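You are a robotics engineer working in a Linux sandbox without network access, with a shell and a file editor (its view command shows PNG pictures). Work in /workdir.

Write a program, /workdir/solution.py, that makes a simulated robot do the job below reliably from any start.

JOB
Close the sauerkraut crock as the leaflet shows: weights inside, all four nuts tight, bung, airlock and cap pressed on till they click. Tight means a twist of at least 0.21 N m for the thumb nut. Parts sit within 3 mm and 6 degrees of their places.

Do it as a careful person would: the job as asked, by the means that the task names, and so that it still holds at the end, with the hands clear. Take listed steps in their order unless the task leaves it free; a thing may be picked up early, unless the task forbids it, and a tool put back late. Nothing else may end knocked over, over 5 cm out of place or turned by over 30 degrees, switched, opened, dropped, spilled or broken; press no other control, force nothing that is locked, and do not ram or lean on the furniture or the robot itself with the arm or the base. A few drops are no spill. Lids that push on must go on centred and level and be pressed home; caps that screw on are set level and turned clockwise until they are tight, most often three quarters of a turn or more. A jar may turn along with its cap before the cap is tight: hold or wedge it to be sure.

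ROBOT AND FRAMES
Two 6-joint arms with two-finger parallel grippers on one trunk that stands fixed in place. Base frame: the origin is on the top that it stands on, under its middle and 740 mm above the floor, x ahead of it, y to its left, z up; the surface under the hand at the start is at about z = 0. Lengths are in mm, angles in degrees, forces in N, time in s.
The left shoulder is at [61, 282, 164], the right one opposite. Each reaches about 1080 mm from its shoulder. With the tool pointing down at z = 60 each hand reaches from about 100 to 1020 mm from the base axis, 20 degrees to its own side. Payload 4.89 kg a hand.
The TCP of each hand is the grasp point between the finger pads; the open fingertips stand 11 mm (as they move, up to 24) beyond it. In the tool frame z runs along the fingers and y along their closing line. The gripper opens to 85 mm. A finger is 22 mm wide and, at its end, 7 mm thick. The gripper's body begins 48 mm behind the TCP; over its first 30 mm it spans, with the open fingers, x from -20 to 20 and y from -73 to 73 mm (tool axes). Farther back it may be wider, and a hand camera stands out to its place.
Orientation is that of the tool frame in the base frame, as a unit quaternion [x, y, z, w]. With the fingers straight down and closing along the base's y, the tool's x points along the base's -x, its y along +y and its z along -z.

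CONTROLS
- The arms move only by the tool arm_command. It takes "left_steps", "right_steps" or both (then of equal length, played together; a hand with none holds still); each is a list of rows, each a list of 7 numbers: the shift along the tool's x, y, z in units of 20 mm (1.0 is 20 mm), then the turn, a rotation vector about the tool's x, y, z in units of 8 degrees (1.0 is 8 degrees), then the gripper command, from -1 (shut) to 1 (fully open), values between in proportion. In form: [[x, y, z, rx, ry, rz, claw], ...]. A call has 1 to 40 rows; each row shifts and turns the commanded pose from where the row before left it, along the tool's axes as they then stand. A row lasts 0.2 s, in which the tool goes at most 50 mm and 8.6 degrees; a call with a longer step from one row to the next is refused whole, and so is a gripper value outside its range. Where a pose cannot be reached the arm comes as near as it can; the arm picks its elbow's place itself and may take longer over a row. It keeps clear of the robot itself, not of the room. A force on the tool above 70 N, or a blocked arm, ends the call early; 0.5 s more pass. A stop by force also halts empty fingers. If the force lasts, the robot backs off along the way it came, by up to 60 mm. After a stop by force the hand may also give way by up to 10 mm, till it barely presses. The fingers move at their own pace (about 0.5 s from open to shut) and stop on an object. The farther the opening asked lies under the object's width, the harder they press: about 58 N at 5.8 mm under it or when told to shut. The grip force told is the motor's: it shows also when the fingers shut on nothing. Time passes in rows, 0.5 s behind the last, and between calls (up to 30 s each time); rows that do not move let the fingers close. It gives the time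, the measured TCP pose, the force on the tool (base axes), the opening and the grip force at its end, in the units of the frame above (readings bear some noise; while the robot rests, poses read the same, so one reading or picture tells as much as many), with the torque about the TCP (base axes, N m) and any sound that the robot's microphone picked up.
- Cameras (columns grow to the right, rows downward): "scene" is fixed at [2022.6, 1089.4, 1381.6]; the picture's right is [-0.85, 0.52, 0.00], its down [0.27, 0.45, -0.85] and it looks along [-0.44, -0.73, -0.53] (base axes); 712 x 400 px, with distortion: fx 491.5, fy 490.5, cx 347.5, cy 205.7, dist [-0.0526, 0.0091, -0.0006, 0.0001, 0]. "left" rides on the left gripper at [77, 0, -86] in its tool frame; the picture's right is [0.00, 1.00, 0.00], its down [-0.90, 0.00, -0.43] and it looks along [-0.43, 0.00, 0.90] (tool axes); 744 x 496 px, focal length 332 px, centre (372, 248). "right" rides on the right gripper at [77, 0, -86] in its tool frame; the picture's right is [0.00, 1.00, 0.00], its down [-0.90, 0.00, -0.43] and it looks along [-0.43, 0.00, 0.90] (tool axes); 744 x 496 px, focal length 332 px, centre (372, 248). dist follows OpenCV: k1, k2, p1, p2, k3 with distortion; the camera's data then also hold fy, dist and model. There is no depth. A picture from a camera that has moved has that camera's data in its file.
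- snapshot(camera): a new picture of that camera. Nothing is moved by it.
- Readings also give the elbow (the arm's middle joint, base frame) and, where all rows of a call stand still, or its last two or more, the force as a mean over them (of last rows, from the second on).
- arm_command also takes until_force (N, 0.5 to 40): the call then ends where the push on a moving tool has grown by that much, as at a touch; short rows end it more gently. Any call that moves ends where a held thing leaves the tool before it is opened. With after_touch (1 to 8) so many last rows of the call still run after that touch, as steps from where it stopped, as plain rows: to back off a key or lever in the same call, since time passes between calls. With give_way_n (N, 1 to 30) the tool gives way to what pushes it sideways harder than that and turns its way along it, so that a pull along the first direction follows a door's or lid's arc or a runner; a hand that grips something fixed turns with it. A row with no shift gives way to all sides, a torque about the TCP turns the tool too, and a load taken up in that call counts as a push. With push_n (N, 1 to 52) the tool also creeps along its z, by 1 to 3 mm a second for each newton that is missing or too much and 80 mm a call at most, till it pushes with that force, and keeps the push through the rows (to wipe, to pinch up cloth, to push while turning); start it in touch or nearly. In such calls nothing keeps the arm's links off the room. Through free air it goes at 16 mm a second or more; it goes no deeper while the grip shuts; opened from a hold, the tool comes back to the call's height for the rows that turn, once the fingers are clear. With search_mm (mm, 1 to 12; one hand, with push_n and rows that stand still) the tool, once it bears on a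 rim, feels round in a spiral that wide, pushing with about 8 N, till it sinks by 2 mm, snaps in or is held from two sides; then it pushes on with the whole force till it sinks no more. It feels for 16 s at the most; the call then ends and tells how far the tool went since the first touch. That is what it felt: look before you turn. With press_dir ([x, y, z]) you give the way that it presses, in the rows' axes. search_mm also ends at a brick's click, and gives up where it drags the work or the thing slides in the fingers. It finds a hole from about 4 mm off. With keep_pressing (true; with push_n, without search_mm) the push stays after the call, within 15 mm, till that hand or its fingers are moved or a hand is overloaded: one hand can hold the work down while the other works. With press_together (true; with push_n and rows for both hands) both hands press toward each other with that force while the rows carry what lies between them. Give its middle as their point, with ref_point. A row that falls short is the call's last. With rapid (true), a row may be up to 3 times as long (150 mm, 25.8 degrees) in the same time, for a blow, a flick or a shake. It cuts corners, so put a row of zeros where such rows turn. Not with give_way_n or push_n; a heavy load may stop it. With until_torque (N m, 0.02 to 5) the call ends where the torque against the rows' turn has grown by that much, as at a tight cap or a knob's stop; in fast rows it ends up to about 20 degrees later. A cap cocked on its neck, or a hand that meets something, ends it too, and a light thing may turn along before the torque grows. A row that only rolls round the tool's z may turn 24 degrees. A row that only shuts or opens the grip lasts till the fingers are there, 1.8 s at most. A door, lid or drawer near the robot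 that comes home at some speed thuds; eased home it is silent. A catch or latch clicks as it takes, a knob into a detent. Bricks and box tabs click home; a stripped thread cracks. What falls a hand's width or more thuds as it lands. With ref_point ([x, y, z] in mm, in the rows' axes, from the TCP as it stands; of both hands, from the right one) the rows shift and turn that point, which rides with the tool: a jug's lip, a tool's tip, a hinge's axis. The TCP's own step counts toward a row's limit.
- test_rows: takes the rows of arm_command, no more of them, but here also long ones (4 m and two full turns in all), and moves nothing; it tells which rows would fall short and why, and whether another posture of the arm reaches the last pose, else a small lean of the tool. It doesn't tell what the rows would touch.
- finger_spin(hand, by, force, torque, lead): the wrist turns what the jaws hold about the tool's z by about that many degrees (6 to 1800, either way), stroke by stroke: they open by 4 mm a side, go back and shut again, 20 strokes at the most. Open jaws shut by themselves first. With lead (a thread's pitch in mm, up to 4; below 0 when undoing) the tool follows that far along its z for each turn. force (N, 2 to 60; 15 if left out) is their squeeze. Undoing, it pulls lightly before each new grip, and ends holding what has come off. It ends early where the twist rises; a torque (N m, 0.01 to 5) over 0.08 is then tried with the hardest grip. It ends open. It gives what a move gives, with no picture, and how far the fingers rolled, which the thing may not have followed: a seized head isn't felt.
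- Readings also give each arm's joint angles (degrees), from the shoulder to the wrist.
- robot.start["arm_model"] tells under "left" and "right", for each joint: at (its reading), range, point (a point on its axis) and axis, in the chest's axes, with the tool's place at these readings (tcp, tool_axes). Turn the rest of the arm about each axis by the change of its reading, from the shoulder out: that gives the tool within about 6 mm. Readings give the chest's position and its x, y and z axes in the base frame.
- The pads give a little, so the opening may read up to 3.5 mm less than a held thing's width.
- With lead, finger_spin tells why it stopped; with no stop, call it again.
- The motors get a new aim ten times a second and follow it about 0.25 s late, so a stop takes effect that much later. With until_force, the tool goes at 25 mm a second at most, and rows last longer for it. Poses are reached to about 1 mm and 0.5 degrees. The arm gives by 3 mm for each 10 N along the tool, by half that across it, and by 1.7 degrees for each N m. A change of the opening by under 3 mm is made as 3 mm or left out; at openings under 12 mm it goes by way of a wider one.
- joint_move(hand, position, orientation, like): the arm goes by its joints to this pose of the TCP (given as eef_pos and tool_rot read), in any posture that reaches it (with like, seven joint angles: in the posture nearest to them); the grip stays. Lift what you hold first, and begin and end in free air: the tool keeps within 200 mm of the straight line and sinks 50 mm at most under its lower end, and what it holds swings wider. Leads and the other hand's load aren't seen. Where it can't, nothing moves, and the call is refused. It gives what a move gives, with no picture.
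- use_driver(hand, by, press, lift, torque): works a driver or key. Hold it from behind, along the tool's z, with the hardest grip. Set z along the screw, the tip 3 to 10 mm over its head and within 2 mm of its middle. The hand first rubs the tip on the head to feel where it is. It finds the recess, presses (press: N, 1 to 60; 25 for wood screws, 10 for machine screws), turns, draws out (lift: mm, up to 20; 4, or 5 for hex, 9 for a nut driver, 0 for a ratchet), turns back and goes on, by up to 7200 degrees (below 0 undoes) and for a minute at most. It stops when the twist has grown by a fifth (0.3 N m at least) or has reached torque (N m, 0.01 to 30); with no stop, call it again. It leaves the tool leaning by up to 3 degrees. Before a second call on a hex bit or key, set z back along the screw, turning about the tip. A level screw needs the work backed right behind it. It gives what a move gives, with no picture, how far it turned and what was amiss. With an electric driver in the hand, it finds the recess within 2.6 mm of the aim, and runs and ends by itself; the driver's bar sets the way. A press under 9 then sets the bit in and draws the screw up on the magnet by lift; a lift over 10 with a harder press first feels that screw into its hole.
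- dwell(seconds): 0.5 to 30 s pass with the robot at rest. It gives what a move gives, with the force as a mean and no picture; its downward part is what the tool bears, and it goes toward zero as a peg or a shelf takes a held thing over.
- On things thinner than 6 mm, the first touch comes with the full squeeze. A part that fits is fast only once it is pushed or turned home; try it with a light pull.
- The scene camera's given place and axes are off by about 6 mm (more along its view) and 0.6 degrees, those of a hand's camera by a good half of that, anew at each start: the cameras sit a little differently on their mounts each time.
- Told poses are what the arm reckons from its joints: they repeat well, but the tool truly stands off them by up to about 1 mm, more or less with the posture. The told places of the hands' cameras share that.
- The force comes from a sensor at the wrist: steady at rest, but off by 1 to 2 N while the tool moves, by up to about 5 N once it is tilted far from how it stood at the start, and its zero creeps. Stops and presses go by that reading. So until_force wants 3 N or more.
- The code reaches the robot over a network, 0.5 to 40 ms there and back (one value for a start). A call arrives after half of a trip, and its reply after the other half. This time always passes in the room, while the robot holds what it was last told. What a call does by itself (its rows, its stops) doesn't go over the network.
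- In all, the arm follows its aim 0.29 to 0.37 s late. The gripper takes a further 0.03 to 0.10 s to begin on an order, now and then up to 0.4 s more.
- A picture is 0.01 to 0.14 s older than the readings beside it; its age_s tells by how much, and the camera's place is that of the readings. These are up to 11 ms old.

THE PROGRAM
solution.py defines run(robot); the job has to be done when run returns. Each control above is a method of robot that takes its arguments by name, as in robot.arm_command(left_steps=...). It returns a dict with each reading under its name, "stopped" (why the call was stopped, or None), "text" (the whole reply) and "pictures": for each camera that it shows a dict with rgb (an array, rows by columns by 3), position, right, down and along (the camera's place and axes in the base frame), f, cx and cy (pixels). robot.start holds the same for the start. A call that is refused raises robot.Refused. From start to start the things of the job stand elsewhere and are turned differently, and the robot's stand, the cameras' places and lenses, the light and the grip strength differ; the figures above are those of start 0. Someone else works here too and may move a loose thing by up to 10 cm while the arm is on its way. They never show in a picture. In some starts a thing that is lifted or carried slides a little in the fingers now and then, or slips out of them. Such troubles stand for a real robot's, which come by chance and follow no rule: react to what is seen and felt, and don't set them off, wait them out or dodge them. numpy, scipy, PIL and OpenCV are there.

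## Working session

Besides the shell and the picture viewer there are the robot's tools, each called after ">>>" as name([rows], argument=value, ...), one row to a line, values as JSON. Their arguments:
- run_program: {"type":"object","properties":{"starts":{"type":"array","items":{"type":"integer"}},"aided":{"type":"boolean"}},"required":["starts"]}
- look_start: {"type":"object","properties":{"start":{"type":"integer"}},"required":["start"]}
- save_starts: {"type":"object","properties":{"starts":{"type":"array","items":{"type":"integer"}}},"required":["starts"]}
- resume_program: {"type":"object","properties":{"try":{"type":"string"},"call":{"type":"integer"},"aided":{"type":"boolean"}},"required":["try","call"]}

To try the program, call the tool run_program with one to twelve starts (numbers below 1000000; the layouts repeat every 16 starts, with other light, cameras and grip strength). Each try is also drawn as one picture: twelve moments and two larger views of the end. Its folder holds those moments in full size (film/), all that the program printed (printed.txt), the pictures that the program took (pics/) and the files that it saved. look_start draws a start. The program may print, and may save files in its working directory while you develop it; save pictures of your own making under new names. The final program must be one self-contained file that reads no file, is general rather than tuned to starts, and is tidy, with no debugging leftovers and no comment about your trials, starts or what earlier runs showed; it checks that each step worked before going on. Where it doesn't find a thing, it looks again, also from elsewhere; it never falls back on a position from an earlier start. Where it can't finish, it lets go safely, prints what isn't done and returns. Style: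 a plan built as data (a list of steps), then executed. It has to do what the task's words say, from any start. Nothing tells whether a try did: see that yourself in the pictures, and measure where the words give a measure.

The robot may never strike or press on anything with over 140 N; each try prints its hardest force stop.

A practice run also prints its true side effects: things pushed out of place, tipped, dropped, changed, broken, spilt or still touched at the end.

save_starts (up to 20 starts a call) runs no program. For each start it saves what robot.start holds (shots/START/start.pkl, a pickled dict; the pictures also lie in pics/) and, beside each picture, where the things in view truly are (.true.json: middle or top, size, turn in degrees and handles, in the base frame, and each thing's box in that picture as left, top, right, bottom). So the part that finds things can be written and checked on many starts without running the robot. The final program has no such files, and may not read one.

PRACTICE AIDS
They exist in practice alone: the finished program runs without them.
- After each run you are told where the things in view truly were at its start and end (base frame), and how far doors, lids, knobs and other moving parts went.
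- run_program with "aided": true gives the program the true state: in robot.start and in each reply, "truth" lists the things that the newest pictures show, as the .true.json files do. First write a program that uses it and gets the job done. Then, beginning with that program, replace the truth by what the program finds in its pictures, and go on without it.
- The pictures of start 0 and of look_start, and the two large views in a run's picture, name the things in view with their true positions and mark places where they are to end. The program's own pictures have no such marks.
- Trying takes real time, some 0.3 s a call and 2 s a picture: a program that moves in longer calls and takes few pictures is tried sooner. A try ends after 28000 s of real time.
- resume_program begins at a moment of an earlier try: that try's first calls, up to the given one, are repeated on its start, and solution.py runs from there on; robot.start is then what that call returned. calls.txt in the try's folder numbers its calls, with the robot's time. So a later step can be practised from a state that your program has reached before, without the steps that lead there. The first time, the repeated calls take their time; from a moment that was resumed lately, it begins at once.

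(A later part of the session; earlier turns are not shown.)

```bash
cd /workdir && ls && wc -l src/*.py dev/*.py && cat src/10_geometry.py src/20_shapes.py src/30_parts.py
```

```text
dev
pics
runs
shots
solution.py
src
start0
   84 src/10_geometry.py
  107 src/20_shapes.py
   76 src/30_parts.py
  140 src/40_fit.py
  132 src/50_arm.py
   52 dev/ba0.py
   60 dev/ba1.py
  111 dev/dims.py
   37 dev/exp_head.py
   29 dev/lib0.py
   16 dev/mont.py
   21 dev/t1.py
   16 dev/t2.py
   14 dev/t3.py
    5 dev/viz.py
  900 total
import functools
import itertools

import cv2
import numpy as np
from scipy.spatial import cKDTree
from scipy.spatial.transform import Rotation

# ---------------------------------------------------------------- geometry

X, Y, Z = np.eye(3)


def unit(v):
    return v / np.maximum(np.linalg.norm(v, axis=-1, keepdims=True), 1e-12)


def turn(axis, degrees=1.0):
    """Rotation matrix of the rotation vector axis * degrees."""
    return Rotation.from_rotvec(np.radians(degrees) * np.asarray(axis, float)).as_matrix()


def rotvec(matrix):
    return np.degrees(Rotation.from_matrix(matrix).as_rotvec())


def angle(a, b):
    return float(np.degrees(np.arctan2(np.linalg.norm(np.cross(a, b)), np.dot(a, b))))


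def swing(a, b):
    """The smallest rotation that takes direction a to direction b."""
    axis = np.cross(a, b)
    if np.linalg.norm(axis) < 1e-9:
        axis = np.cross(a, X if abs(a[0]) < 0.9 else Y)
    return turn(unit(axis), angle(a, b))


def heading(degrees):
    return turn(Z, degrees)[:, 0]


class Pose:
    """A rigid frame: position p in mm and axes R (as columns)."""

    def __init__(self, p=(0, 0, 0), R=np.eye(3)):
        self.p, self.R = np.array(p, float), np.array(R, float)

    def __matmul__(self, other):
        return Pose(self.p + self.R @ other.p, self.R @ other.R)

    def __call__(self, points):
        return np.asarray(points, float) @ self.R.T + self.p

    def inv(self):
        return Pose(-self.R.T @ self.p, self.R.T)

    def shifted(self, by):
        return Pose(self.p + by, self.R)

    def nudged(self, twist):
        """Shifted by twist[:3] (mm) and turned about its own origin by twist[3:] (degrees)."""
        return Pose(self.p + twist[:3], turn(twist[3:]) @ self.R)

    def twist_to(self, other):
        return np.r_[other.p - self.p, rotvec(other.R @ self.R.T)]

    @property
    def axis(self):
        return self.R[:, 2]

    @property
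    def yaw(self):
        return float(np.degrees(np.arctan2(self.R[1, 0], self.R[0, 0])))

    @property
    def tilt(self):
        return angle(self.axis, Z)


def upright(x, y, z, yaw=0.0):
    return Pose((x, y, z), turn(Z, yaw))


# ---------------------------------------------------------------- shapes

def circle(radius, at=(0, 0), lobes=0, depth=0.0):
    a = np.linspace(0, 2 * np.pi, int(np.clip(5 * radius, 24, 144)), endpoint=False)
    r = radius - depth * (1 - np.cos(lobes * a)) / 2
    return np.c_[r * np.cos(a), r * np.sin(a)] + at[:2]


def polygon(corners, step=1.5):
    corners = np.asarray(corners, float)
    sides = []
    for a, b in zip(corners, np.roll(corners, -1, 0)):
        n = max(1, round(np.linalg.norm(b - a) / step))
        sides.append(a + (np.arange(n)[:, None] + 0.5) / n * (b - a))
    return np.vstack(sides)


def box(x0, x1, y0, y1, yaw=0.0):
    return polygon([(x0, y0), (x1, y0), (x1, y1), (x0, y1)]) @ turn(Z, yaw)[:2, :2].T


class Shape:
    """A solid made of upright prisms (outline, foot, top), less holes bored from above."""

    CELL = 0.5

    def __init__(self, prisms, holes=()):
        reach = max(np.abs(outline).max() for outline, _, _ in prisms) + 2
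        self.half = int(reach / self.CELL)
        self.foot = np.full((2 * self.half + 1,) * 2, np.inf, np.float32)
        self.top = -self.foot
        for outline, z0, z1 in prisms:
            cells = self._cells(outline)
            self.foot[cells] = np.minimum(self.foot[cells], z0)
            self.top[cells] = np.maximum(self.top[cells], z1)
        for outline, z0, _ in holes:
            self.top[self._cells(outline)] = z0
        self.walls = [self._wall(*p) for p in prisms] + [self._wall(o[::-1], a, b) for o, a, b in holes]
        self.rims = np.concatenate([self._rim(wall, end) for wall in self.walls for end in (0, 1)], axis=1)
        self.hull = np.vstack([np.c_[o, np.full(len(o), z)] for o, z0, z1 in prisms
                               for z in np.linspace(z0, z1, 2 + int((z1 - z0) / 4))])
        self.bounds = np.array([self.hull.min(0), self.hull.max(0)])
        self.core = cv2.erode(self.top, np.ones((3, 3)))

    def _cells(self, outline):
        mask = np.zeros(self.foot.shape, np.uint8)
        cv2.fillPoly(mask, [np.int32((outline[:, ::-1] / self.CELL + self.half) * 16)], 1, shift=4)
        return mask > 0

    @staticmethod
    def _wall(outline, z0, z1):
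        along = unit(np.roll(outline, -1, 0) - np.roll(outline, 1, 0))
        flat = np.zeros(len(outline))
        return np.c_[outline, flat], np.c_[along, flat], np.c_[along[:, 1], -along[:, 0], flat], z0, z1

    def _rim(self, wall, end):
        points, along, out, *heights = wall
        points = points + heights[end] * Z
        within = points + (0.2 - 0.4 * end) * Z
        free = self.inside(within - 0.8 * out) & ~self.inside(within + 0.8 * out)
        return np.array([points[free], along[free]])

    def inside(self, points, top=None, skin=0.0):
        cell = np.clip(np.rint(points[..., :2] / self.CELL) + self.half, 0, 2 * self.half).astype(int)
        cell, z = (cell[..., 0], cell[..., 1]), points[..., 2]
        return (z > self.foot[cell] + skin) & (z < (self.top if top is None else top)[cell] - skin)

    def hides(self, points, eye):
        """Whether the solid stands between each point and the eye, both in its own frame."""
        ray = unit(eye - points) + 1e-9
        cuts = (self.bounds[:, None] - points) / ray
        near = np.maximum(cuts.min(0).max(1), 1.0)
        far = np.minimum(cuts.max(0).min(1), np.linalg.norm(eye - points, axis=1))
        hit = near < far
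        steps = near[hit, None] + (far - near)[hit, None] * np.linspace(0, 1, 40) ** 1.5
        hit[hit] = self.inside(points[hit, None] + steps[..., None] * ray[hit, None], self.core, 0.2).any(1)
        return hit

    def contour(self, eye):
        """Points and directions of the edges that show from the eye, in the solid's own frame."""
        points, along = [self.rims[0]], [self.rims[1]]
        for outline, _, out, z0, z1 in self.walls:
            facing = ((eye - outline) * out).sum(1) > 0
            heights = np.arange(z0 + 1, z1 - 0.5, 1.2)
            for i in np.flatnonzero(facing != np.roll(facing, 1)):
                side = outline[i] + heights[:, None] * Z
                side = side[~self.inside(side + 0.8 * out[i]) & self.inside(side - 0.8 * out[i])]
                points.append(side)
                along.append(np.tile(Z, (len(side), 1)))
        points, along = np.vstack(points), np.vstack(along)
        shown = ~self.hides(points, eye) & (np.abs((unit(eye - points) * along).sum(1)) < 0.97)
        return points[shown], along[shown]


class Lines:
    """Straight edges that always show, given by their ends."""

    def __init__(self, ends, step):
        ends = np.array(ends, float)
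        counts = [2 + int(np.linalg.norm(b - a) / step) for a, b in ends]
        self.points = np.vstack([np.linspace(a, b, n) for (a, b), n in zip(ends, counts)])
        self.along = np.repeat(unit(ends[:, 1] - ends[:, 0]), counts, axis=0)

    def contour(self, eye):
        return self.points, self.along


# ---------------------------------------------------------------- the parts and the gripper

TRAY_FLOOR = 4.0
STUD_YAWS = (45, 225, 135, 315)
STUD_CIRCLE = 84.0
STUD_TOP = 161.0


def half_disc(radius, gap):
    a = np.linspace(np.arcsin(gap / radius), np.pi - np.arcsin(gap / radius), 100)
    return polygon(np.c_[radius * np.cos(a), radius * np.sin(a)])


def studs():
    return [STUD_CIRCLE * heading(yaw) for yaw in STUD_YAWS]


SHAPES = {
    "crock": Shape([(circle(65.5), 0, 120.5), (circle(72), 120.5, 130.3), (circle(58), 130.3, 134.3)]
                   + [(box(60, 91.3, -7.7, 7.7, yaw), 101, 111.5) for yaw in STUD_YAWS]
                   + [(circle(3, at), 111.5, 160) for at in studs()], [(circle(56), 88, 134.3)]),
    "weight": Shape([(half_disc(52.8, 2.2), 0, 17), (box(-19.7, 19.7, 16.3, 29.7), 17, 35)]),
    "gasket": Shape([(circle(71), 0, 7)], [(circle(60.7), 0, 7)]),
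    "lid": Shape([(circle(73.2), 0, 12), (circle(20.8), 12, 30)] + [(circle(12, at), 0, 12) for at in studs()]
                 + [(box(70, 80, -10.5, 10.5, yaw), 0, 12) for yaw in STUD_YAWS],
                 [(circle(12.1), 0, 30)] + [(circle(4, at), 0, 12) for at in studs()]),
    "nut": Shape([(circle(7), 0, 7), (circle(14.8, lobes=6, depth=2.6), 7, 19.5)]),
    "bung": Shape([(circle(11), 0, 13), (circle(16), 13, 23)], [(circle(5.2), 0, 23)]),
    "cup": Shape([(circle(4.5), 0, 24), (circle(17), 24, 74.5)]),
    "float": Shape([(circle(11), 0, 31)]),
    "cap": Shape([(circle(20.4), 0, 11.5)]),
    "stand": Shape([(circle(11), 0, 22)], [(circle(6), 0, 22)]),
}

FULL_OPENING = 85.0
PAD_EDGES = Lines([[(x0, side * y0, z0), (x1, side * y1, z1)] for side in (1, -1) for x0, y0, z0, x1, y1, z1 in (
    (11, 43.74, -24, 11, 43.74, 4), (11, 48.94, -24, 11, 48.94, 4), (11, 44.5, 6.8, 11, 48, 6.8),
    (11, 44.5, -27, 11, 48, -27), (-10.4, 42.2, -24, -10.4, 42.2, 4), (-5, 42.2, 9.7, 5, 42.2, 9.7))], 0.6)
SIDEWAYS = Pose(R=np.array([Y, Z, X]).T)


def finger_reach(width):
    """How far the fingertips stand beyond the TCP at this opening."""
    return np.sqrt(57.0 ** 2 - (width / 2 - 5.5) ** 2) - 32.6


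@functools.cache
def gripper_shape(width):
    """What of the gripper can hide things from its camera; its frame in the tool's is SIDEWAYS."""
    half, tip = width / 2, finger_reach(width)
    prisms = [(polygon([(-42, -110), (42, -110), (42, -80), (20, -46), (-20, -46), (-42, -80)]), -21, 21)]
    link = [(half - 2, tip - 36), (half + 28, tip - 36), (76, -76), (4, -76)]
    for side in (1, -1):
        prisms += [(box(half - 0.5, half + 8.5, tip - 38, tip + 1) * [side, 1], -12, 12),
                   (box(half + 7, half + 16, tip - 40, tip - 6) * [side, 1], -8, 8),
                   (polygon(link) * [side, 1], -20, 20)]
    return Shape(prisms)


@functools.cache
def gripper_balls(width):
    """Balls (x, y, z, radius) in the tool frame that cover the gripper; the first twelve are the fingertips."""
    half, tip = width / 2, finger_reach(width)
    balls = [(x, side * (half + y), tip - 2, 2) for x in (-9, 0, 9) for y in (2, 5.5) for side in (1, -1)]
    for side in (1, -1):
        balls += [(x, side * (half + 4), tip - z, 4.5) for x in (-7, 0, 7) for z in (8, 15, 22, 30)]
        balls += [(0, side * (half + 9), tip - z, 8) for z in (14, 22, 30)]
        for x in (-7, 7):
            balls += list(np.linspace((x, side * (half + 10), tip - 43, 13), (x, side * 12, -78, 13), 4))
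            balls += list(np.linspace((x, side * (half + 22), tip - 49, 11), (x, side * 62, -74, 11), 5))
        balls += [(0, side * 22, -86, 23)]
    balls += [(0, 0, -68, 22), (0, 0, -118, 42), (0, 0, -140, 41), (0, 0, -165, 41), (0, 0, -190, 41)]
    balls += [(-43, 0, -93, 20), (-43, 0, -112, 20), (81, 0, -99, 24), (55, 0, -113, 12)]
    return np.array(balls, float)
```

```bash
cd /workdir && cat src/40_fit.py src/50_arm.py
```

```text
# ---------------------------------------------------------------- pictures and edge fitting

class View:
    """One picture of a hand camera. mount is the correction of that camera's told place."""

    def __init__(self, picture, mount, tool, width):
        self.rgb = np.ascontiguousarray(picture["rgb"])
        self.tone = cv2.GaussianBlur(np.sqrt(self.rgb / np.float32(255)), (0, 0), 0.7)
        axes = np.array([picture["right"], picture["down"], picture["along"]]).T
        self.told = Pose(picture["position"], Rotation.from_matrix(axes).as_matrix())
        self.f, self.centre = picture["f"], np.array([picture["cx"], picture["cy"]]) - 0.5
        self.mount, self.tool, self.width = mount, tool, width

    @property
    def camera(self):
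        return self.told @ self.mount

    @property
    def gripper(self):
        return gripper_shape(round(self.width)), self.tool @ SIDEWAYS

    def project(self, points):
        local = self.camera.inv()(points)
        return self.f * local[..., :2] / np.maximum(local[..., 2:], 1.0) + self.centre

    def cast(self, pixel, height):
        """Where the ray through a pixel meets the level plane at this height."""
        camera = self.camera
        ray = camera.R @ np.r_[(np.asarray(pixel) - self.centre) / self.f, 1.0]
        return camera.p + ray * (height - camera.p[2]) / ray[2]

    def shows(self, points, blockers=()):
        size = np.array(self.rgb.shape[1::-1])
        pixels = self.project(points)
        shown = ((pixels > 3) & (pixels < size - 4)).all(1)
        for shape, pose in blockers:
            back = pose.inv()
            shown &= ~shape.hides(back(points), back(self.camera.p))
        return shown

    def sample(self, image, pixels):
        pixels = np.float32(pixels)
        return cv2.remap(image, pixels[..., 0], pixels[..., 1], cv2.INTER_LINEAR, borderMode=cv2.BORDER_REPLICATE)

    def edges(self, shape, pose, reach, blockers=()):
        """Seeks the picture's edge up to reach pixels across each contour point of the shape.

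        Gives the points, the change of their miss per mm of shift, the miss in pixels and the edge's strength.
        """
        points, along = shape.contour(pose.inv()(self.camera.p))
        points, along = pose(points), along @ pose.R.T
        shown = self.shows(points, blockers)
        points, along = points[shown], along[shown]
        if not len(points):
            return points, points, np.zeros(0), np.zeros(0)
        pixels = self.project(points)
        along = unit(self.project(points + 0.1 * along) - pixels)
        across = np.c_[-along[:, 1], along[:, 0]]
        offsets = np.arange(-reach - 1.5, reach + 1.6, 0.5)
        line = pixels[:, None] + offsets[:, None] * across[:, None]
        profile = sum(self.sample(self.tone, line + k * along[:, None]) for k in (-1, 0, 1)) / 3
        step = np.linalg.norm(profile[:, 4:] - profile[:, :-4], axis=2)
        before, here, after, offsets = step[:, :-2], step[:, 1:-1], step[:, 2:], offsets[3:-3]
        peaks = here * ((here >= before) & (here > after))
        best = np.arange(len(points)), (np.sqrt(peaks) * np.exp(-(offsets / reach) ** 2)).argmax(1)
        bend = np.minimum(before[best] - 2 * here[best] + after[best], -1e-6)
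        miss = offsets[best[1]] + np.clip(0.25 * (before[best] - after[best]) / bend, -0.25, 0.25)
        slope = np.stack([((self.project(points + 0.1 * e) - pixels) * across).sum(1) for e in (X, Y, Z)], 1) * 10
        return points, slope, miss, np.clip(peaks[best] / 0.12, 0, 1)


def twist_rows(points, slope, about):
    """The change of the misses per mm of shift and per degree of turn about a point."""
    return np.c_[slope, np.radians(np.cross(points - about, slope))]


def robust_step(rows, miss, strength, scale, spread, strayed):
    """Least-squares step that discounts stray edges and keeps within spread of the first guess."""
    step = np.zeros(rows.shape[1])
    for _ in range(4):
        weight = strength / (1 + ((miss - rows @ step) / scale) ** 2) ** 2
        normal = rows.T @ (rows * weight[:, None]) + np.diag(1 / spread ** 2)
        step = np.linalg.solve(normal, rows.T @ (miss * weight) - strayed / spread ** 2)
    return step


def fit(shape, guess, views, spread, reaches, blockers=(), frame=Pose()):
    """Moves a shape onto the edges in the views; gives its pose and the share of its contour that they bear out.

    spread tells how far it may shift and turn along the frame's axes.
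    """
    spread, start = np.maximum(spread, 1e-3) / 3, frame.inv() @ guess
    local = start
    for reach in reaches:
        pose = frame @ local
        found = [view.edges(shape, pose, reach, [view.gripper, *blockers]) for view in views]
        points, slope, miss, strength = (np.concatenate(column) for column in zip(*found))
        if len(points) < 12:
            return pose, 0.0
        rows = twist_rows(frame.inv()(points), slope @ frame.R, local.p)
        step = robust_step(rows, miss, strength, max(reach / 2, 0.8), spread, start.twist_to(local))
        local = local.nudged(step)
    return frame @ local, float(np.mean(strength * np.exp(-(miss - rows @ step) ** 2 / 1.5)))


def calibrate(views, crock):
    """Finds how a camera truly sits, from its own open fingers and the crock seen from several sides."""
    mount = views[0].mount
    spread = np.array([8, 8, 12, 0.6, 0.6, 0.6, 10, 10, 1e-3, 1e-3, 1e-3, 10])
    for reach in (5, 4, 3, 3, 2, 2, 2):
        rows, misses, strengths = [], [], []
        for view in views:
            view.mount = mount
            for shape, pose, blockers in ((PAD_EDGES, view.tool, []), (SHAPES["crock"], crock, [view.gripper])):
                points, slope, miss, strength = view.edges(shape, pose, reach, blockers)
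                by_camera = -twist_rows(view.told.inv()(points), slope @ view.told.R, mount.p)
                rows.append(np.c_[by_camera, twist_rows(points, slope, crock.p) * (pose is crock)])
                misses.append(miss)
                strengths.append(strength)
        step = robust_step(np.vstack(rows), np.concatenate(misses), np.concatenate(strengths),
                           max(reach / 2, 0.8), spread, np.r_[Pose().twist_to(mount), np.zeros(6)])
        mount, crock = mount.nudged(step[:6]), crock.nudged(step[6:])
    return mount, crock


def mount_from_fingers(view):
    """A first correction of a camera's place, from its open fingers alone."""
    view.mount, best = Pose(), (-1.0, None)
    for shift in itertools.product((-4, 0, 4), (-4, 0, 4), (-7, 0, 7)):
        view.mount = Pose(shift)
        for reach in (10, 7, 5, 3, 2, 2):
            _, slope, miss, strength = view.edges(PAD_EDGES, view.tool, reach)
            rows = -slope @ view.told.R
            step = robust_step(rows, miss, strength, max(reach / 2, 1.0), np.full(3, 10.0), view.mount.p)
            view.mount = view.mount.shifted(step)
        best = max(best, (np.sum(strength * np.exp(-miss ** 2 / 3)), view.mount), key=lambda pair: pair[0])
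    view.mount = best[1]
    return view.mount


# ---------------------------------------------------------------- the arms

DOWN = np.diag([-1.0, 1.0, -1.0])
JOINTS = [0, 1, 3, 4, 5, 6]
ROW_SHIFT, ROW_TURN = 40.0, 8.0


def line(start, goal, shift=ROW_SHIFT, degrees=ROW_TURN):
    """The poses after each row of a straight move."""
    twist = start.twist_to(goal)
    count = 1 + int(max(np.linalg.norm(twist[:3]) / shift, np.linalg.norm(twist[3:]) / degrees))
    return [start.nudged(twist * (i + 1) / count) for i in range(count)]


def sweep(start, goal, extra):
    """The poses of a move that changes the tool's lean and roll evenly, rolling extra degrees more than needed."""
    leans = [swing(-Z, pose.axis) for pose in (start, goal)]
    rolls = [Pose(R=lean.T @ pose.R @ DOWN).yaw for lean, pose in zip(leans, (start, goal))]
    roll = (rolls[1] - rolls[0] + 180) % 360 - 180
    roll -= np.copysign(extra, roll)
    first, last = rotvec(leans[0]), rotvec(leans[1])
    count = 1 + int(max(np.linalg.norm(goal.p - start.p) / ROW_SHIFT,
                        (abs(roll) + np.linalg.norm(last - first)) / ROW_TURN))
    return [Pose(start.p + t * (goal.p - start.p), turn(first + t * (last - first)) @ turn(Z, rolls[0] + t * roll) @ DOWN)
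            for t in np.arange(1, count + 1) / count]


class Chain:
    """Kinematics and bulk of one arm, from the model that the robot tells."""

    def __init__(self, model, chest):
        self.at = np.array(model["at"])[JOINTS]
        self.limits = np.array(model["range"])[JOINTS] + [5, -5]
        self.points = chest(np.array(model["point"])[JOINTS])
        self.axes = unit(np.array(model["axis"])[JOINTS]) @ chest.R.T
        self.cross = np.cross(self.axes[:, None], -np.eye(3))
        self.tool = chest @ Pose(model["tcp"], Rotation.from_matrix(np.array(model["tool_axes"]).T).as_matrix())
        base, shoulder, elbow, wrist1, wrist2, flange = self.points
        inward, wrist3 = unit(shoulder - base), flange - 100 * self.tool.axis
        rods = [(1, shoulder, shoulder + 12 * inward, 60, 2), (1, shoulder, elbow + 131 * inward, 58, 9),
                (2, elbow, wrist1, 52, 11), (2, wrist1 - 15 * inward, wrist2, 50, 5),
                (3, wrist2 + 0.2 * (wrist2 - wrist3), wrist3, 48, 5),
                (4, wrist3 - 20 * self.tool.axis, wrist3 + 25 * self.tool.axis, 46, 3)]
        self.rods = [(link, np.linspace(a, b, count)) for link, a, b, _, count in rods]
        self.radii = np.concatenate([np.full(count, radius) for *_, radius, count in rods])

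    def frames(self, q):
        a = np.radians(q - self.at)[:, None, None]
        turns = np.eye(3) + np.sin(a) * self.cross + (1 - np.cos(a)) * (self.cross @ self.cross)
        return list(itertools.accumulate((Pose(p - R @ p, R) for p, R in zip(self.points, turns)), Pose.__matmul__))

    def balls(self, q):
        frames = self.frames(q)
        return np.c_[np.vstack([frames[link](points) for link, points in self.rods]), self.radii]

    def solve(self, goal, q):
        """The joint angles nearest to q that put the tool at the goal, or None."""
        for _ in range(25):
            frames = self.frames(q)
            tool = frames[-1] @ self.tool
            miss = tool.twist_to(goal)
            if np.abs(miss).max() < 0.3:
                return q
            axes = np.array([frame.R @ axis for frame, axis in zip(frames, self.axes)])
            levers = tool.p - [frame(point) for frame, point in zip(frames, self.points)]
            rates = np.c_[np.radians(np.cross(axes, levers)), axes].T
            step = np.linalg.solve(rates.T @ rates + 1e-3 * np.eye(6), rates.T @ miss)
            q = q + step * min(1.0, 30 / np.abs(step).max())
        return None

    def allows(self, q):
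        return q is not None and (q > self.limits[:, 0]).all() and (q < self.limits[:, 1]).all() and q[2] > 20

    def posture(self, goal):
        """The arm's usual, elbow-up posture for this pose, or None."""
        plain = Pose(goal.p, swing(-Z, goal.axis) @ DOWN)
        q = self.solve(plain, np.array([10.0, 10.0, 110.0, 120.0, 90.0, 10.0]))
        if q is None:
            return None
        roll = rotvec(plain.R.T @ goal.R)[2] * np.sign(self.axes[5] @ self.tool.axis)
        q = np.r_[q[:5], (q[5] + roll + 180) % 360 - 180]
        return q if self.allows(q) and 25 < q[4] < 155 else None


class Arm:
    """One arm with its gripper and camera."""

    def __init__(self, robot, side):
        start = robot.start
        self.robot, self.side = robot, side
        self.chain = Chain(start["arm_model"][side], Pose(start["chest position"], np.array(start["chest axes"]).T))
        self.claw, self.mount, self.held = 1.0, Pose(), None
        self.take_in(start)
        self.camera = self.pose.inv() @ View(start["pictures"][side], self.mount, self.pose, self.width).told

    def take_in(self, reply, aim=None):
        self.reply = reply
        self.measured = Pose(reply[self.side + "_eef_pos"], Rotation.from_quat(reply[self.side + "_tool_rot"]).as_matrix())
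        on_aim = aim is not None and not reply["stopped"] and np.abs(aim.twist_to(self.measured)).max() < 1.5
        self.pose = aim if on_aim else self.measured
        self.q = np.array(reply[self.side + "_joint angles"])[JOINTS]
        self.width = reply[self.side + "_width"]
        self.force = np.array(reply[self.side + "_ft_force"])
        return reply

    def play(self, poses, **options):
        """Runs through the poses, one to a row. Tells whether it got to the end without a stop."""
        for first in range(0, len(poses), 40):
            batch = poses[first:first + 40]
            steps = [a.inv() @ b for a, b in zip([self.pose] + batch, batch)]
            rows = [[*(step.p / 20).tolist(), *(rotvec(step.R) / 8).tolist(), self.claw] for step in steps]
            if self.take_in(self.robot.arm_command(**{self.side + "_steps": rows}, **options), batch[-1])["stopped"]:
                return False
        return True

    def glide(self, goal, shift=ROW_SHIFT, **options):
        return self.play(line(self.pose, goal, shift), **options)

    def grip(self, width):
        self.claw = float(np.clip(2 * width / FULL_OPENING - 1, -1, 1))
        self.play([self.pose])

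    def look(self):
        view = View(self.robot.snapshot(camera=self.side)["pictures"][self.side], self.mount, None, self.width)
        self.pose = view.tool = view.told @ self.camera.inv()
        return view

    def balls(self, q, pose, width):
        gripper = gripper_balls(round(width))
        return np.vstack([np.c_[pose(gripper[:, :3]), gripper[:, 3]], self.chain.balls(q)])
```

```bash
cd /workdir && cat dev/exp_head.py && sed -n '/^def run/,$p' solution.py && cat dev/viz.py dev/mont.py && sed -n 1,80p dev/dims.py
```

```text
import pickle
np.set_printoptions(suppress=True,precision=2,linewidth=170)
LOG=[]
def note(arm,tag):
    r=arm.reply; s=arm.side
    extra=[l for l in r['text'].split('\n') if not l.startswith(('left_','right_','chest','time','left joints','right joints'))]
    print(f"{tag}: t={r['time']} p={arm.measured.p} w={arm.width} gf={r[s+'_gripper_force']} F={arm.force} T={r[s+'_ft_torque']}",*extra)
def truth(robot,name,r=None):
    return [t for t in (r or robot.snapshot(camera='scene'))['truth'] if name in t['name']]
def look(arm,tag):
    v=arm.look(); LOG.append((tag,arm.side,v.rgb,v.told.p,v.told.R,v.mount.p,v.mount.R,v.tool.p,v.tool.R,v.width)); pickle.dump(LOG,open('log.pkl','wb')); return v
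def travel(arm,goal,h=260):
    a=Pose((*arm.pose.p[:2],max(h,arm.pose.p[2])),arm.pose.R); b=Pose((*goal.p[:2],max(h,goal.p[2])),goal.R)
    for extra in (0,360):
        path=line(arm.pose,a)+sweep(a,b,extra)+line(b,goal); q=arm.q
        for p in path:
            q=arm.chain.solve(p,q)
            if not arm.chain.allows(q): break
        else: 
            ok=arm.play(path)
            if not ok or np.abs(q-arm.q).max()>2: note(arm,'TRAVEL'); print(q,arm.q)
            return
    raise RuntimeError('no way')
def tool(p,yaw,pitch=0): return Pose(p,turn(Z,yaw)@turn(Y,pitch)@DOWN)
def setup(robot,crock):
    A={s:Arm(robot,s) for s in ('left','right')}
    for s,sg in (('left',1),('right',-1)): travel(A[s],tool((420,sg*300,400),0))
    for s,sg in (('left',1),('right',-1)):
        a=A[s]; V=[]
        for yaw,z in ((0,330),(-sg*90,260),(sg*60,290)):
            travel(a,tool((*crock.p[:2],z),yaw)); V.append(look(a,'cal'))
        m=mount_from_fingers(V[0])
        for v in V: v.mount=m
        a.mount,c=calibrate(V,crock); print(s,m.p,Pose().twist_to(a.mount),c.p,c.yaw)
        travel(a,tool((420,sg*300,400),0))
    return A
FLAT=np.array([10,10,0,0,0,10.]); HAND=np.array([3,1,3,1,5,1.])
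def run(robot):
    crock=upright(522,48,0,89)
    A=setup(robot,crock); a=A['right']
    def move_part(kind,guess,hold,width,seat,opening,under=4):
        travel(a,(guess@hold).shifted(75*Z),230)
        part,sc=fit(SHAPES[kind],guess,[look(a,kind+' pre')],FLAT,(8,6,4,3,2,2)); print(kind,part.p,part.yaw,sc)
        if kind=='gasket': part=Pose(part.p,guess.R)
        a.grip(opening); a.glide((part@hold).shifted(20*Z)); a.glide(part@hold,10,until_force=6); note(a,'down')
        a.grip(0); note(a,'shut'); a.glide(a.pose.shifted(40*Z),15); note(a,'lifted')
        travel(a,(seat@hold).shifted((175-seat.p[2])*Z),230)
        v=look(a,kind+' hover'); held,sc=fit(SHAPES[kind],v.tool@hold.inv(),[v],HAND,(8,6,4,3,2,2),frame=v.tool)
        print('in hand',hold.inv().twist_to(v.tool.inv()@held),sc)
        c,sc=fit(SHAPES['crock'],crock,[v],FLAT,(6,4,3,2,2),[(SHAPES[kind],held)]); print('crock',c.p,c.yaw,sc)
        goal=c@crock.inv()@seat@held.inv()@v.tool
        a.glide(goal.shifted((168-seat.p[2])*Z),10); look(a,kind+' low')
        a.glide(goal.shifted(-under*Z),8,until_force=6); note(a,'placed'); print('gap',a.measured.p-goal.p)
        a.grip(opening); note(a,'open'); a.glide(a.pose.shifted(90*Z),20); look(a,kind+' after')
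        print(truth(robot,{'weight':'weight','gasket':'gasket','lid':'crock lid'}[kind]))
    wh=tool((0,23,21+finger_reach(14)),0)
    def wpose(x,y,yaw): return upright(x,y,4,yaw)@Pose((0,-27.5,0))
    move_part('weight',wpose(639,-316,90),wh@Pose(R=turn(Z,0)),14,crock@upright(0,0,88,0),30)
    move_part('weight',wpose(460,-96,26),wh,14,crock@upright(0,0,88,180)@Pose(),30)
    move_part('gasket',upright(482,-297,12,0),tool((0,66,1.5+finger_reach(10)),0),10,upright(522,48,130,0),20)
    move_part('lid',upright(618,-152,4,0),tool((0,0,15+finger_reach(41)),0),41,crock@upright(0,0,137,-90),60)
import sys,glob,pickle,json,os
def load_src(upto=99):
    code=''.join(open(f).read() for f in sorted(glob.glob('/workdir/src/*.py')) if int(os.path.basename(f)[:2])<=upto)
    open('/tmp/_all.py','w').write(code)
    return compile(code,'/tmp/_all.py','exec')
import sys,cv2,numpy as np
out=sys.argv[1]; cols=int(sys.argv[2]); sc=float(sys.argv[3])
ims=[]
for f in sys.argv[4:]:
    crop=None
    if ':' in f: f,c=f.split(':'); crop=[int(v) for v in c.split(',')]
    im=cv2.imread(f)
    if crop: im=im[crop[1]:crop[3],crop[0]:crop[2]]
    im=cv2.resize(im,None,fx=sc,fy=sc,interpolation=cv2.INTER_CUBIC if sc>1 else cv2.INTER_AREA)
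    cv2.putText(im,'/'.join(f.split('/')[-3::2])[-32:],(3,12),0,0.4,(0,255,255),1)
    ims.append(im)
h=max(i.shape[0] for i in ims); w=max(i.shape[1] for i in ims)
rows=(len(ims)+cols-1)//cols
M=np.zeros((rows*h,cols*w,3),np.uint8)
for k,i in enumerate(ims): M[k//cols*h:k//cols*h+i.shape[0],k%cols*w:k%cols*w+i.shape[1]]=i
cv2.imwrite(out,M)
import sys; sys.path.insert(0,'/workdir/dev')
from viz import *
exec(load_src(49))
np.set_printoptions(suppress=True,precision=2,linewidth=170)
def mkview(p,mount=None):
    h=p['hand']; r=p['read']
    return View(p,mount or Pose(),Pose(r[h+'_eef_pos'],Rotation.from_quat(r[h+'_tool_rot']).as_matrix()),r[h+'_width'])
def draw(v,items,sc=3,pad=15,crop=True,blockers=()):
    im=cv2.resize(v.rgb[...,::-1],None,fx=sc,fy=sc,interpolation=cv2.INTER_CUBIC); U=[]
    for shape,pose in items:
        P,_=shape.contour(pose.inv()(v.camera.p)); P=pose(P); P=P[v.shows(P,blockers)]; uv=(v.project(P)+0.5)*sc-0.5; U.append(uv)
        for q in uv: im[int(q[1]+.5)-0:int(q[1]+.5)+1+(sc>3),int(q[0]+.5):int(q[0]+.5)+1+(sc>3)]=(255,255,0)
    U=np.vstack(U)
    if crop and len(U):
        a=np.maximum(U.min(0)-pad*sc,0).astype(int); b=(U.max(0)+pad*sc).astype(int); im=im[a[1]:b[1],a[0]:b[0]]
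    return im
def mont(ims,cols,out='/tmp/m1.png'):
    h=max(i.shape[0] for i in ims); w=max(i.shape[1] for i in ims); rows=(len(ims)+cols-1)//cols
    M=np.zeros((rows*h,cols*w,3),np.uint8)
    for k,i in enumerate(ims): M[k//cols*h:k//cols*h+i.shape[0],k%cols*w:k%cols*w+i.shape[1]]=i
    s=min(1,2000/M.shape[1],1500/M.shape[0])
    if s<1: M=cv2.resize(M,None,fx=s,fy=s,interpolation=cv2.INTER_AREA)
    cv2.imwrite(out,M)
class Prim:
    """a shape whose contour points can be followed under a change of its dimensions"""
    def __init__(s,make,par): s.make=make; s.par=dict(par); s.build()
    def build(s):
        s.shape=Shape(*s.make(**s.par)); s.base=s.flat(s.par); s.d={}
    def flat(s,par):
        pr,ho=s.make(**par); return list(pr)+list(ho)
    def deriv(s,local,key):
        from scipy.spatial import cKDTree
        if key not in s.d: s.d[key]=s.flat({**s.par,key:s.par[key]+0.001})
        best=np.full(len(local),9.); out=np.zeros((len(local),3))
        for (o,z0,z1),(o2,y0,y1) in zip(s.base,s.d[key]):
            if len(o)!=len(o2): continue
            dist,i=cKDTree(o).query(local[:,:2]); z=local[:,2]
            dist=dist+np.maximum(0,np.maximum(z0-z,z-z1))+1e-4*np.minimum(abs(z-z0),abs(z-z1))
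            m=dist<best; best[m]=dist[m]
            t=(z-z0)/(z1-z0)
            out[m]=np.c_[(o2-o)[i],(y0-z0)*(1-t)+(y1-z1)*t][m]/0.001
        return out
def joint(obs,prims,poses,pspread,mounts,mspread,free,reaches,blk=lambda v,n,k:()):
    """obs: (view, camera key, prim name, pose key or None for the tool)"""
    for reach in reaches:
        idx={}; n=0; sp=[]
        for k in mounts: idx['m',k]=n; n+=6; sp+=list(mspread)
        for k in poses: idx['p',k]=n; n+=6; sp+=list(pspread[k] if isinstance(pspread,dict) else pspread)
        for k in free: idx[k]=n; n+=1; sp+=[3]
        A=[];E=[];W=[]
        for v,ck,pn,pk in obs:
            v.mount=mounts[ck]; pose=poses[pk] if pk is not None else v.tool
            P,g,e,w=v.edges(prims[pn].shape,pose,reach,blk(v,pn,pk))
            if not len(P): continue
            J=np.zeros((len(P),n)); c=v.camera; r=-twist_rows(P,g,c.p)
            J[:,idx['m',ck]:idx['m',ck]+6]=np.c_[r[:,:3]@v.told.R,r[:,3:]@v.told.R]
            if pk is not None: J[:,idx['p',pk]:idx['p',pk]+6]=twist_rows(P,g,pose.p)
            for k in free:
                if k[0]==pn: J[:,idx[k]]=((prims[pn].deriv(pose.inv()(P),k[1])@pose.R.T)*g).sum(1)
            A.append(J);E.append(e);W.append(w)
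        A=np.vstack(A);E=np.concatenate(E);W=np.concatenate(W)
        st=robust_step(A,E,W,max(reach/2,0.8),np.array(sp,float),np.zeros(n))
        for k in mounts: mounts[k]=mounts[k].nudged(st[idx['m',k]:idx['m',k]+6])
        for k in poses: poses[k]=poses[k].nudged(st[idx['p',k]:idx['p',k]+6])
        for k in free: prims[k[0]].par[k[1]]+=st[idx[k]]
        for pn in {k[0] for k in free}: prims[pn].build()
    print('median miss %.3f, within 1px %.2f'%(np.median(abs(E)),np.mean(abs(E)<1)))
    for k in mounts: print('mount',k,Pose().twist_to(mounts[k]))
    for k in poses: print('pose',k,poses[k].p,'yaw %.2f tilt %.2f'%(poses[k].yaw,poses[k].tilt))
    for pn in {k[0] for k in free}: print(pn,{a:round(float(b),2) for a,b in prims[pn].par.items()})
def crock(rb=65,rf=72,zf0=115,zf=125,rl=57.5,zl=131,ri=55,zc=80,R=87,rs=3,zs=161,b1=95,bw=8,zb0=98,zb1=108):
    pr=[(circle(rb),0,zf0),(circle(rf),zf0,zf),(circle(rl),zf,zl)]
    for a in (45,135,225,315): pr+=[(box(60,b1,-bw,bw,a),zb0,zb1),(circle(rs,R*heading(a)),zb1,zs)]
    return pr,[(circle(ri),zc,zl)]
def defaults(f):
    import inspect; return {k:float(v.default) for k,v in inspect.signature(f).parameters.items()}
class LPrim:
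    def __init__(s,make,par): s.make=make; s.par=dict(par); s.build(); s.shape=s
    def pts(s,par):
        P=[];T=[]
```

View /workdir/runs/009_start0/film.png

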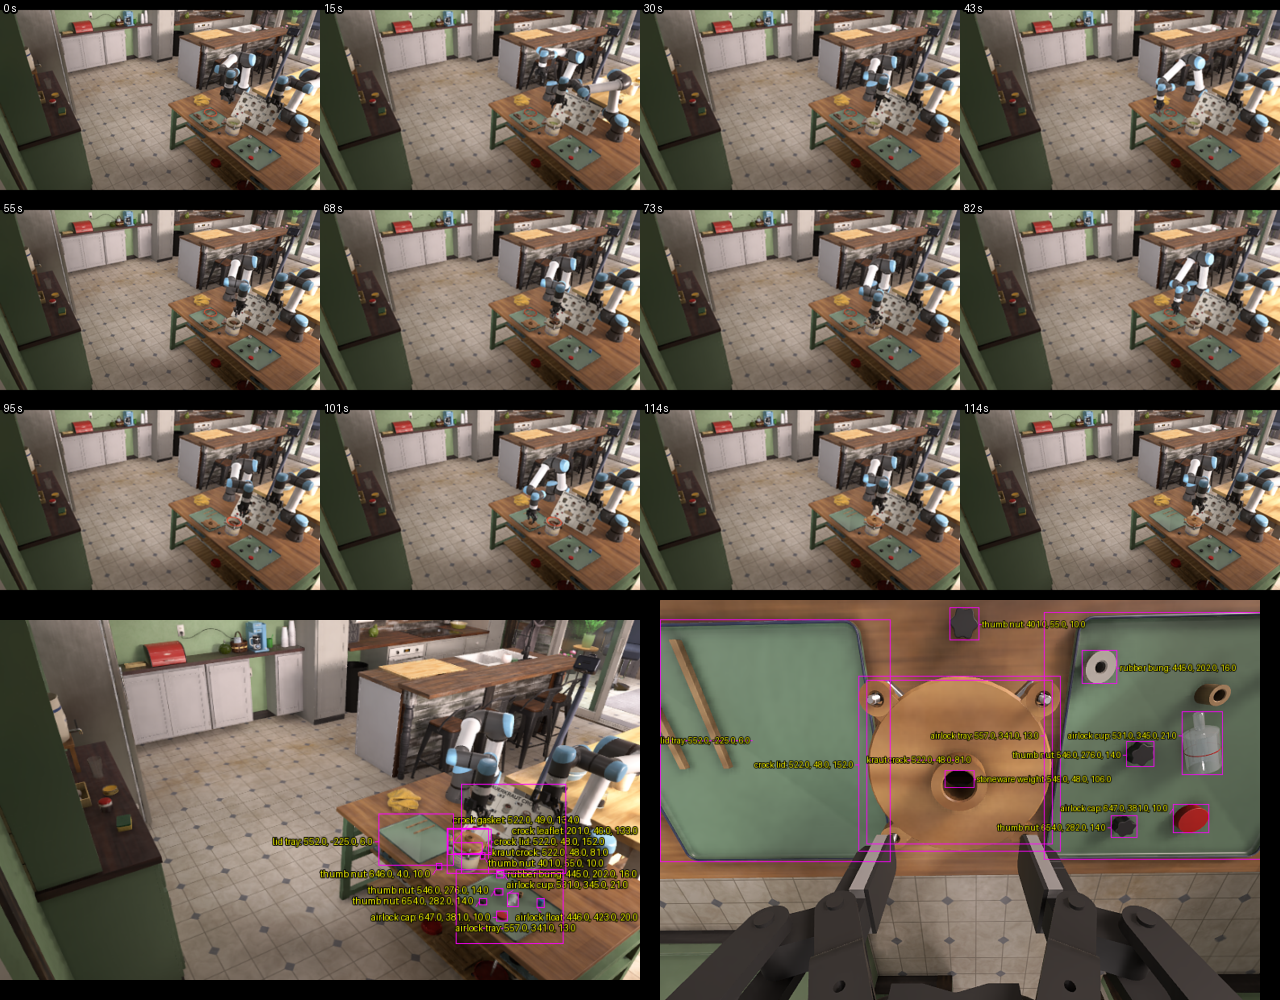

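```bash
cd /workdir && ls runs/009_start0 runs/009_start0/pics | head -60; tail -12 runs/009_start0/calls.txt; ls shots/0 shots/0/pics; cat shots/0/pics/*scene*.true.json | python3 -c "
import json,sys
for t in json.load(sys.stdin): print(t)"; sed -n 80,120p dev/dims.py
```

```text
runs/009_start0:
calls.txt
film
film.png
log.pkl
pics
printed.txt
solution.py

runs/009_start0/pics:
000_left.json
000_left.png
000_right.json
000_right.png
000_scene.json
000_scene.png
005_left.json
005_left.png
007_left.json
007_left.png
010_left.json
010_left.png
014_right.json
014_right.png
016_right.json
016_right.png
019_right.json
019_right.png
023_right.json
023_right.png
031_right.json
031_right.png
033_right.json
033_right.png
038_right.json
038_right.png
039_scene.json
039_scene.png
041_right.json
041_right.png
050_right.json
050_right.png
052_right.json
052_right.png
057_right.json
057_right.png
058_scene.json
058_scene.png
060_right.json
060_right.png
069_right.json
069_right.png
071_right.json
071_right.png
076_right.json
076_right.png
077_scene.json
077_scene.png
079_right.json
079_right.png
69 102.0 s arm_command
70 103.5 s arm_command
71 104.8 s arm_command
72 107.6 s arm_command
73 107.6 s snapshot
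74 108.6 s arm_command
75 108.7 s snapshot
76 110.9 s arm_command
77 111.9 s arm_command
78 113.5 s arm_command
79 113.5 s snapshot
80 113.6 s snapshot
shots/0:
pics
start.pkl

shots/0/pics:
000_left.json
000_left.png
000_left.true.json
000_right.json
000_right.png
000_right.true.json
000_scene.json
000_scene.png
000_scene.true.json
time_s
things
        P=[];T=[]
        for a,b,n in s.make(**par):
            a=np.array(a,float); b=np.array(b,float); P.append(a+np.linspace(0,1,n)[:,None]*(b-a)); T.append(np.tile(unit(b-a),(n,1)))
        return np.vstack(P),np.vstack(T)
    def build(s): s.P,s.T=s.pts(s.par)
    def contour(s,eye): return s.P,s.T
    def deriv(s,local,key):
        from scipy.spatial import cKDTree
        return ((s.pts({**s.par,key:s.par[key]+0.001})[0]-s.P)/0.001)[cKDTree(s.P).query(local)[1]]
def fingers(y0=42.6,y1=43.8,y2=50,zt=11,zt2=9,zb=-26.5,zb2=-26.5,xw=11,xf=-11):
    L=[]
    for s in (1,-1):
        L+=[((xw,s*y1,-24),(xw,s*y1,4),40),((xw,s*y2,-24),(xw,s*y2,4),40),((xw,s*45,zt2),(xw,s*49,zt2),12),((xw,s*45,zb),(xw,s*49,zb),12),
            ((xf,s*y0,-24),(xf,s*y0,4),40),((-5,s*y0,zt),(5,s*y0,zt),15)]
    return L
CAM0={h:Pose((76.9,0,z),np.array([[0,1,0],[-0.9028,0,-0.43],[-0.43,0,0.9028]]).T) for h,z in (('left',-87.0),('right',-85.6))}
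def fileview(path,mount,width=85.2):
    j=json.load(open(path[:-4]+'.json')); j['rgb']=cv2.imread(path)[...,::-1]
    v=View(j,mount,None,width); v.tool=v.told@CAM0['left' if 'left' in path else 'right'].inv(); return v
def lid(r=74,t=10,re=12,rh=4,R=84,rb=18,zb=30,rbh=11,nw=8):
    pr=[(circle(r),0,t),(circle(rb),t,zb)]; ho=[(circle(rbh),0,zb)]
    for a in (45,135,225,315): pr+=[(circle(re,R*heading(a)),0,t),(box(70,80,-nw,nw,a),0,t)]; ho+=[(circle(rh,R*heading(a)),0,t)]
    return pr,ho
def gasket(ro=71,ri=59,t=7): return [(circle(ro),0,t)],[(circle(ri),0,t)]
def halfdisc(r,g):
    a0=np.arcsin(g/r); a=np.linspace(a0,np.pi-a0,100); x=r*np.cos(a0)
    return np.vstack([np.c_[r*np.cos(a),r*np.sin(a)],np.c_[np.linspace(-x,x,70)[1:-1],np.full(68,g)]])
def weight(r=53,g=2,t=18,hx=20,h0=14,h1=30,zh=36): return [(halfdisc(r,g),0,t),(box(-hx,hx,h0,h1),t,zh)],[]
def nut(r=15,d=3,z0=8,z1=20,rh=7): return [(circle(rh),0,z0),(circle(r,lobes=6,depth=d),z0,z1)],[]
def bung(r0=11,z0=13,r1=16,z1=23,rh=5): return [(circle(r0),0,z0),(circle(r1),z0,z1)],[(circle(rh),0,z1)]
def cup(r0=5,z0=25,r1=17,z1=75): return [(circle(r0),0,z0),(circle(r1),z0,z1)],[]
def cyl(r=11,z1=31): return [(circle(r),0,z1)],[]
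```

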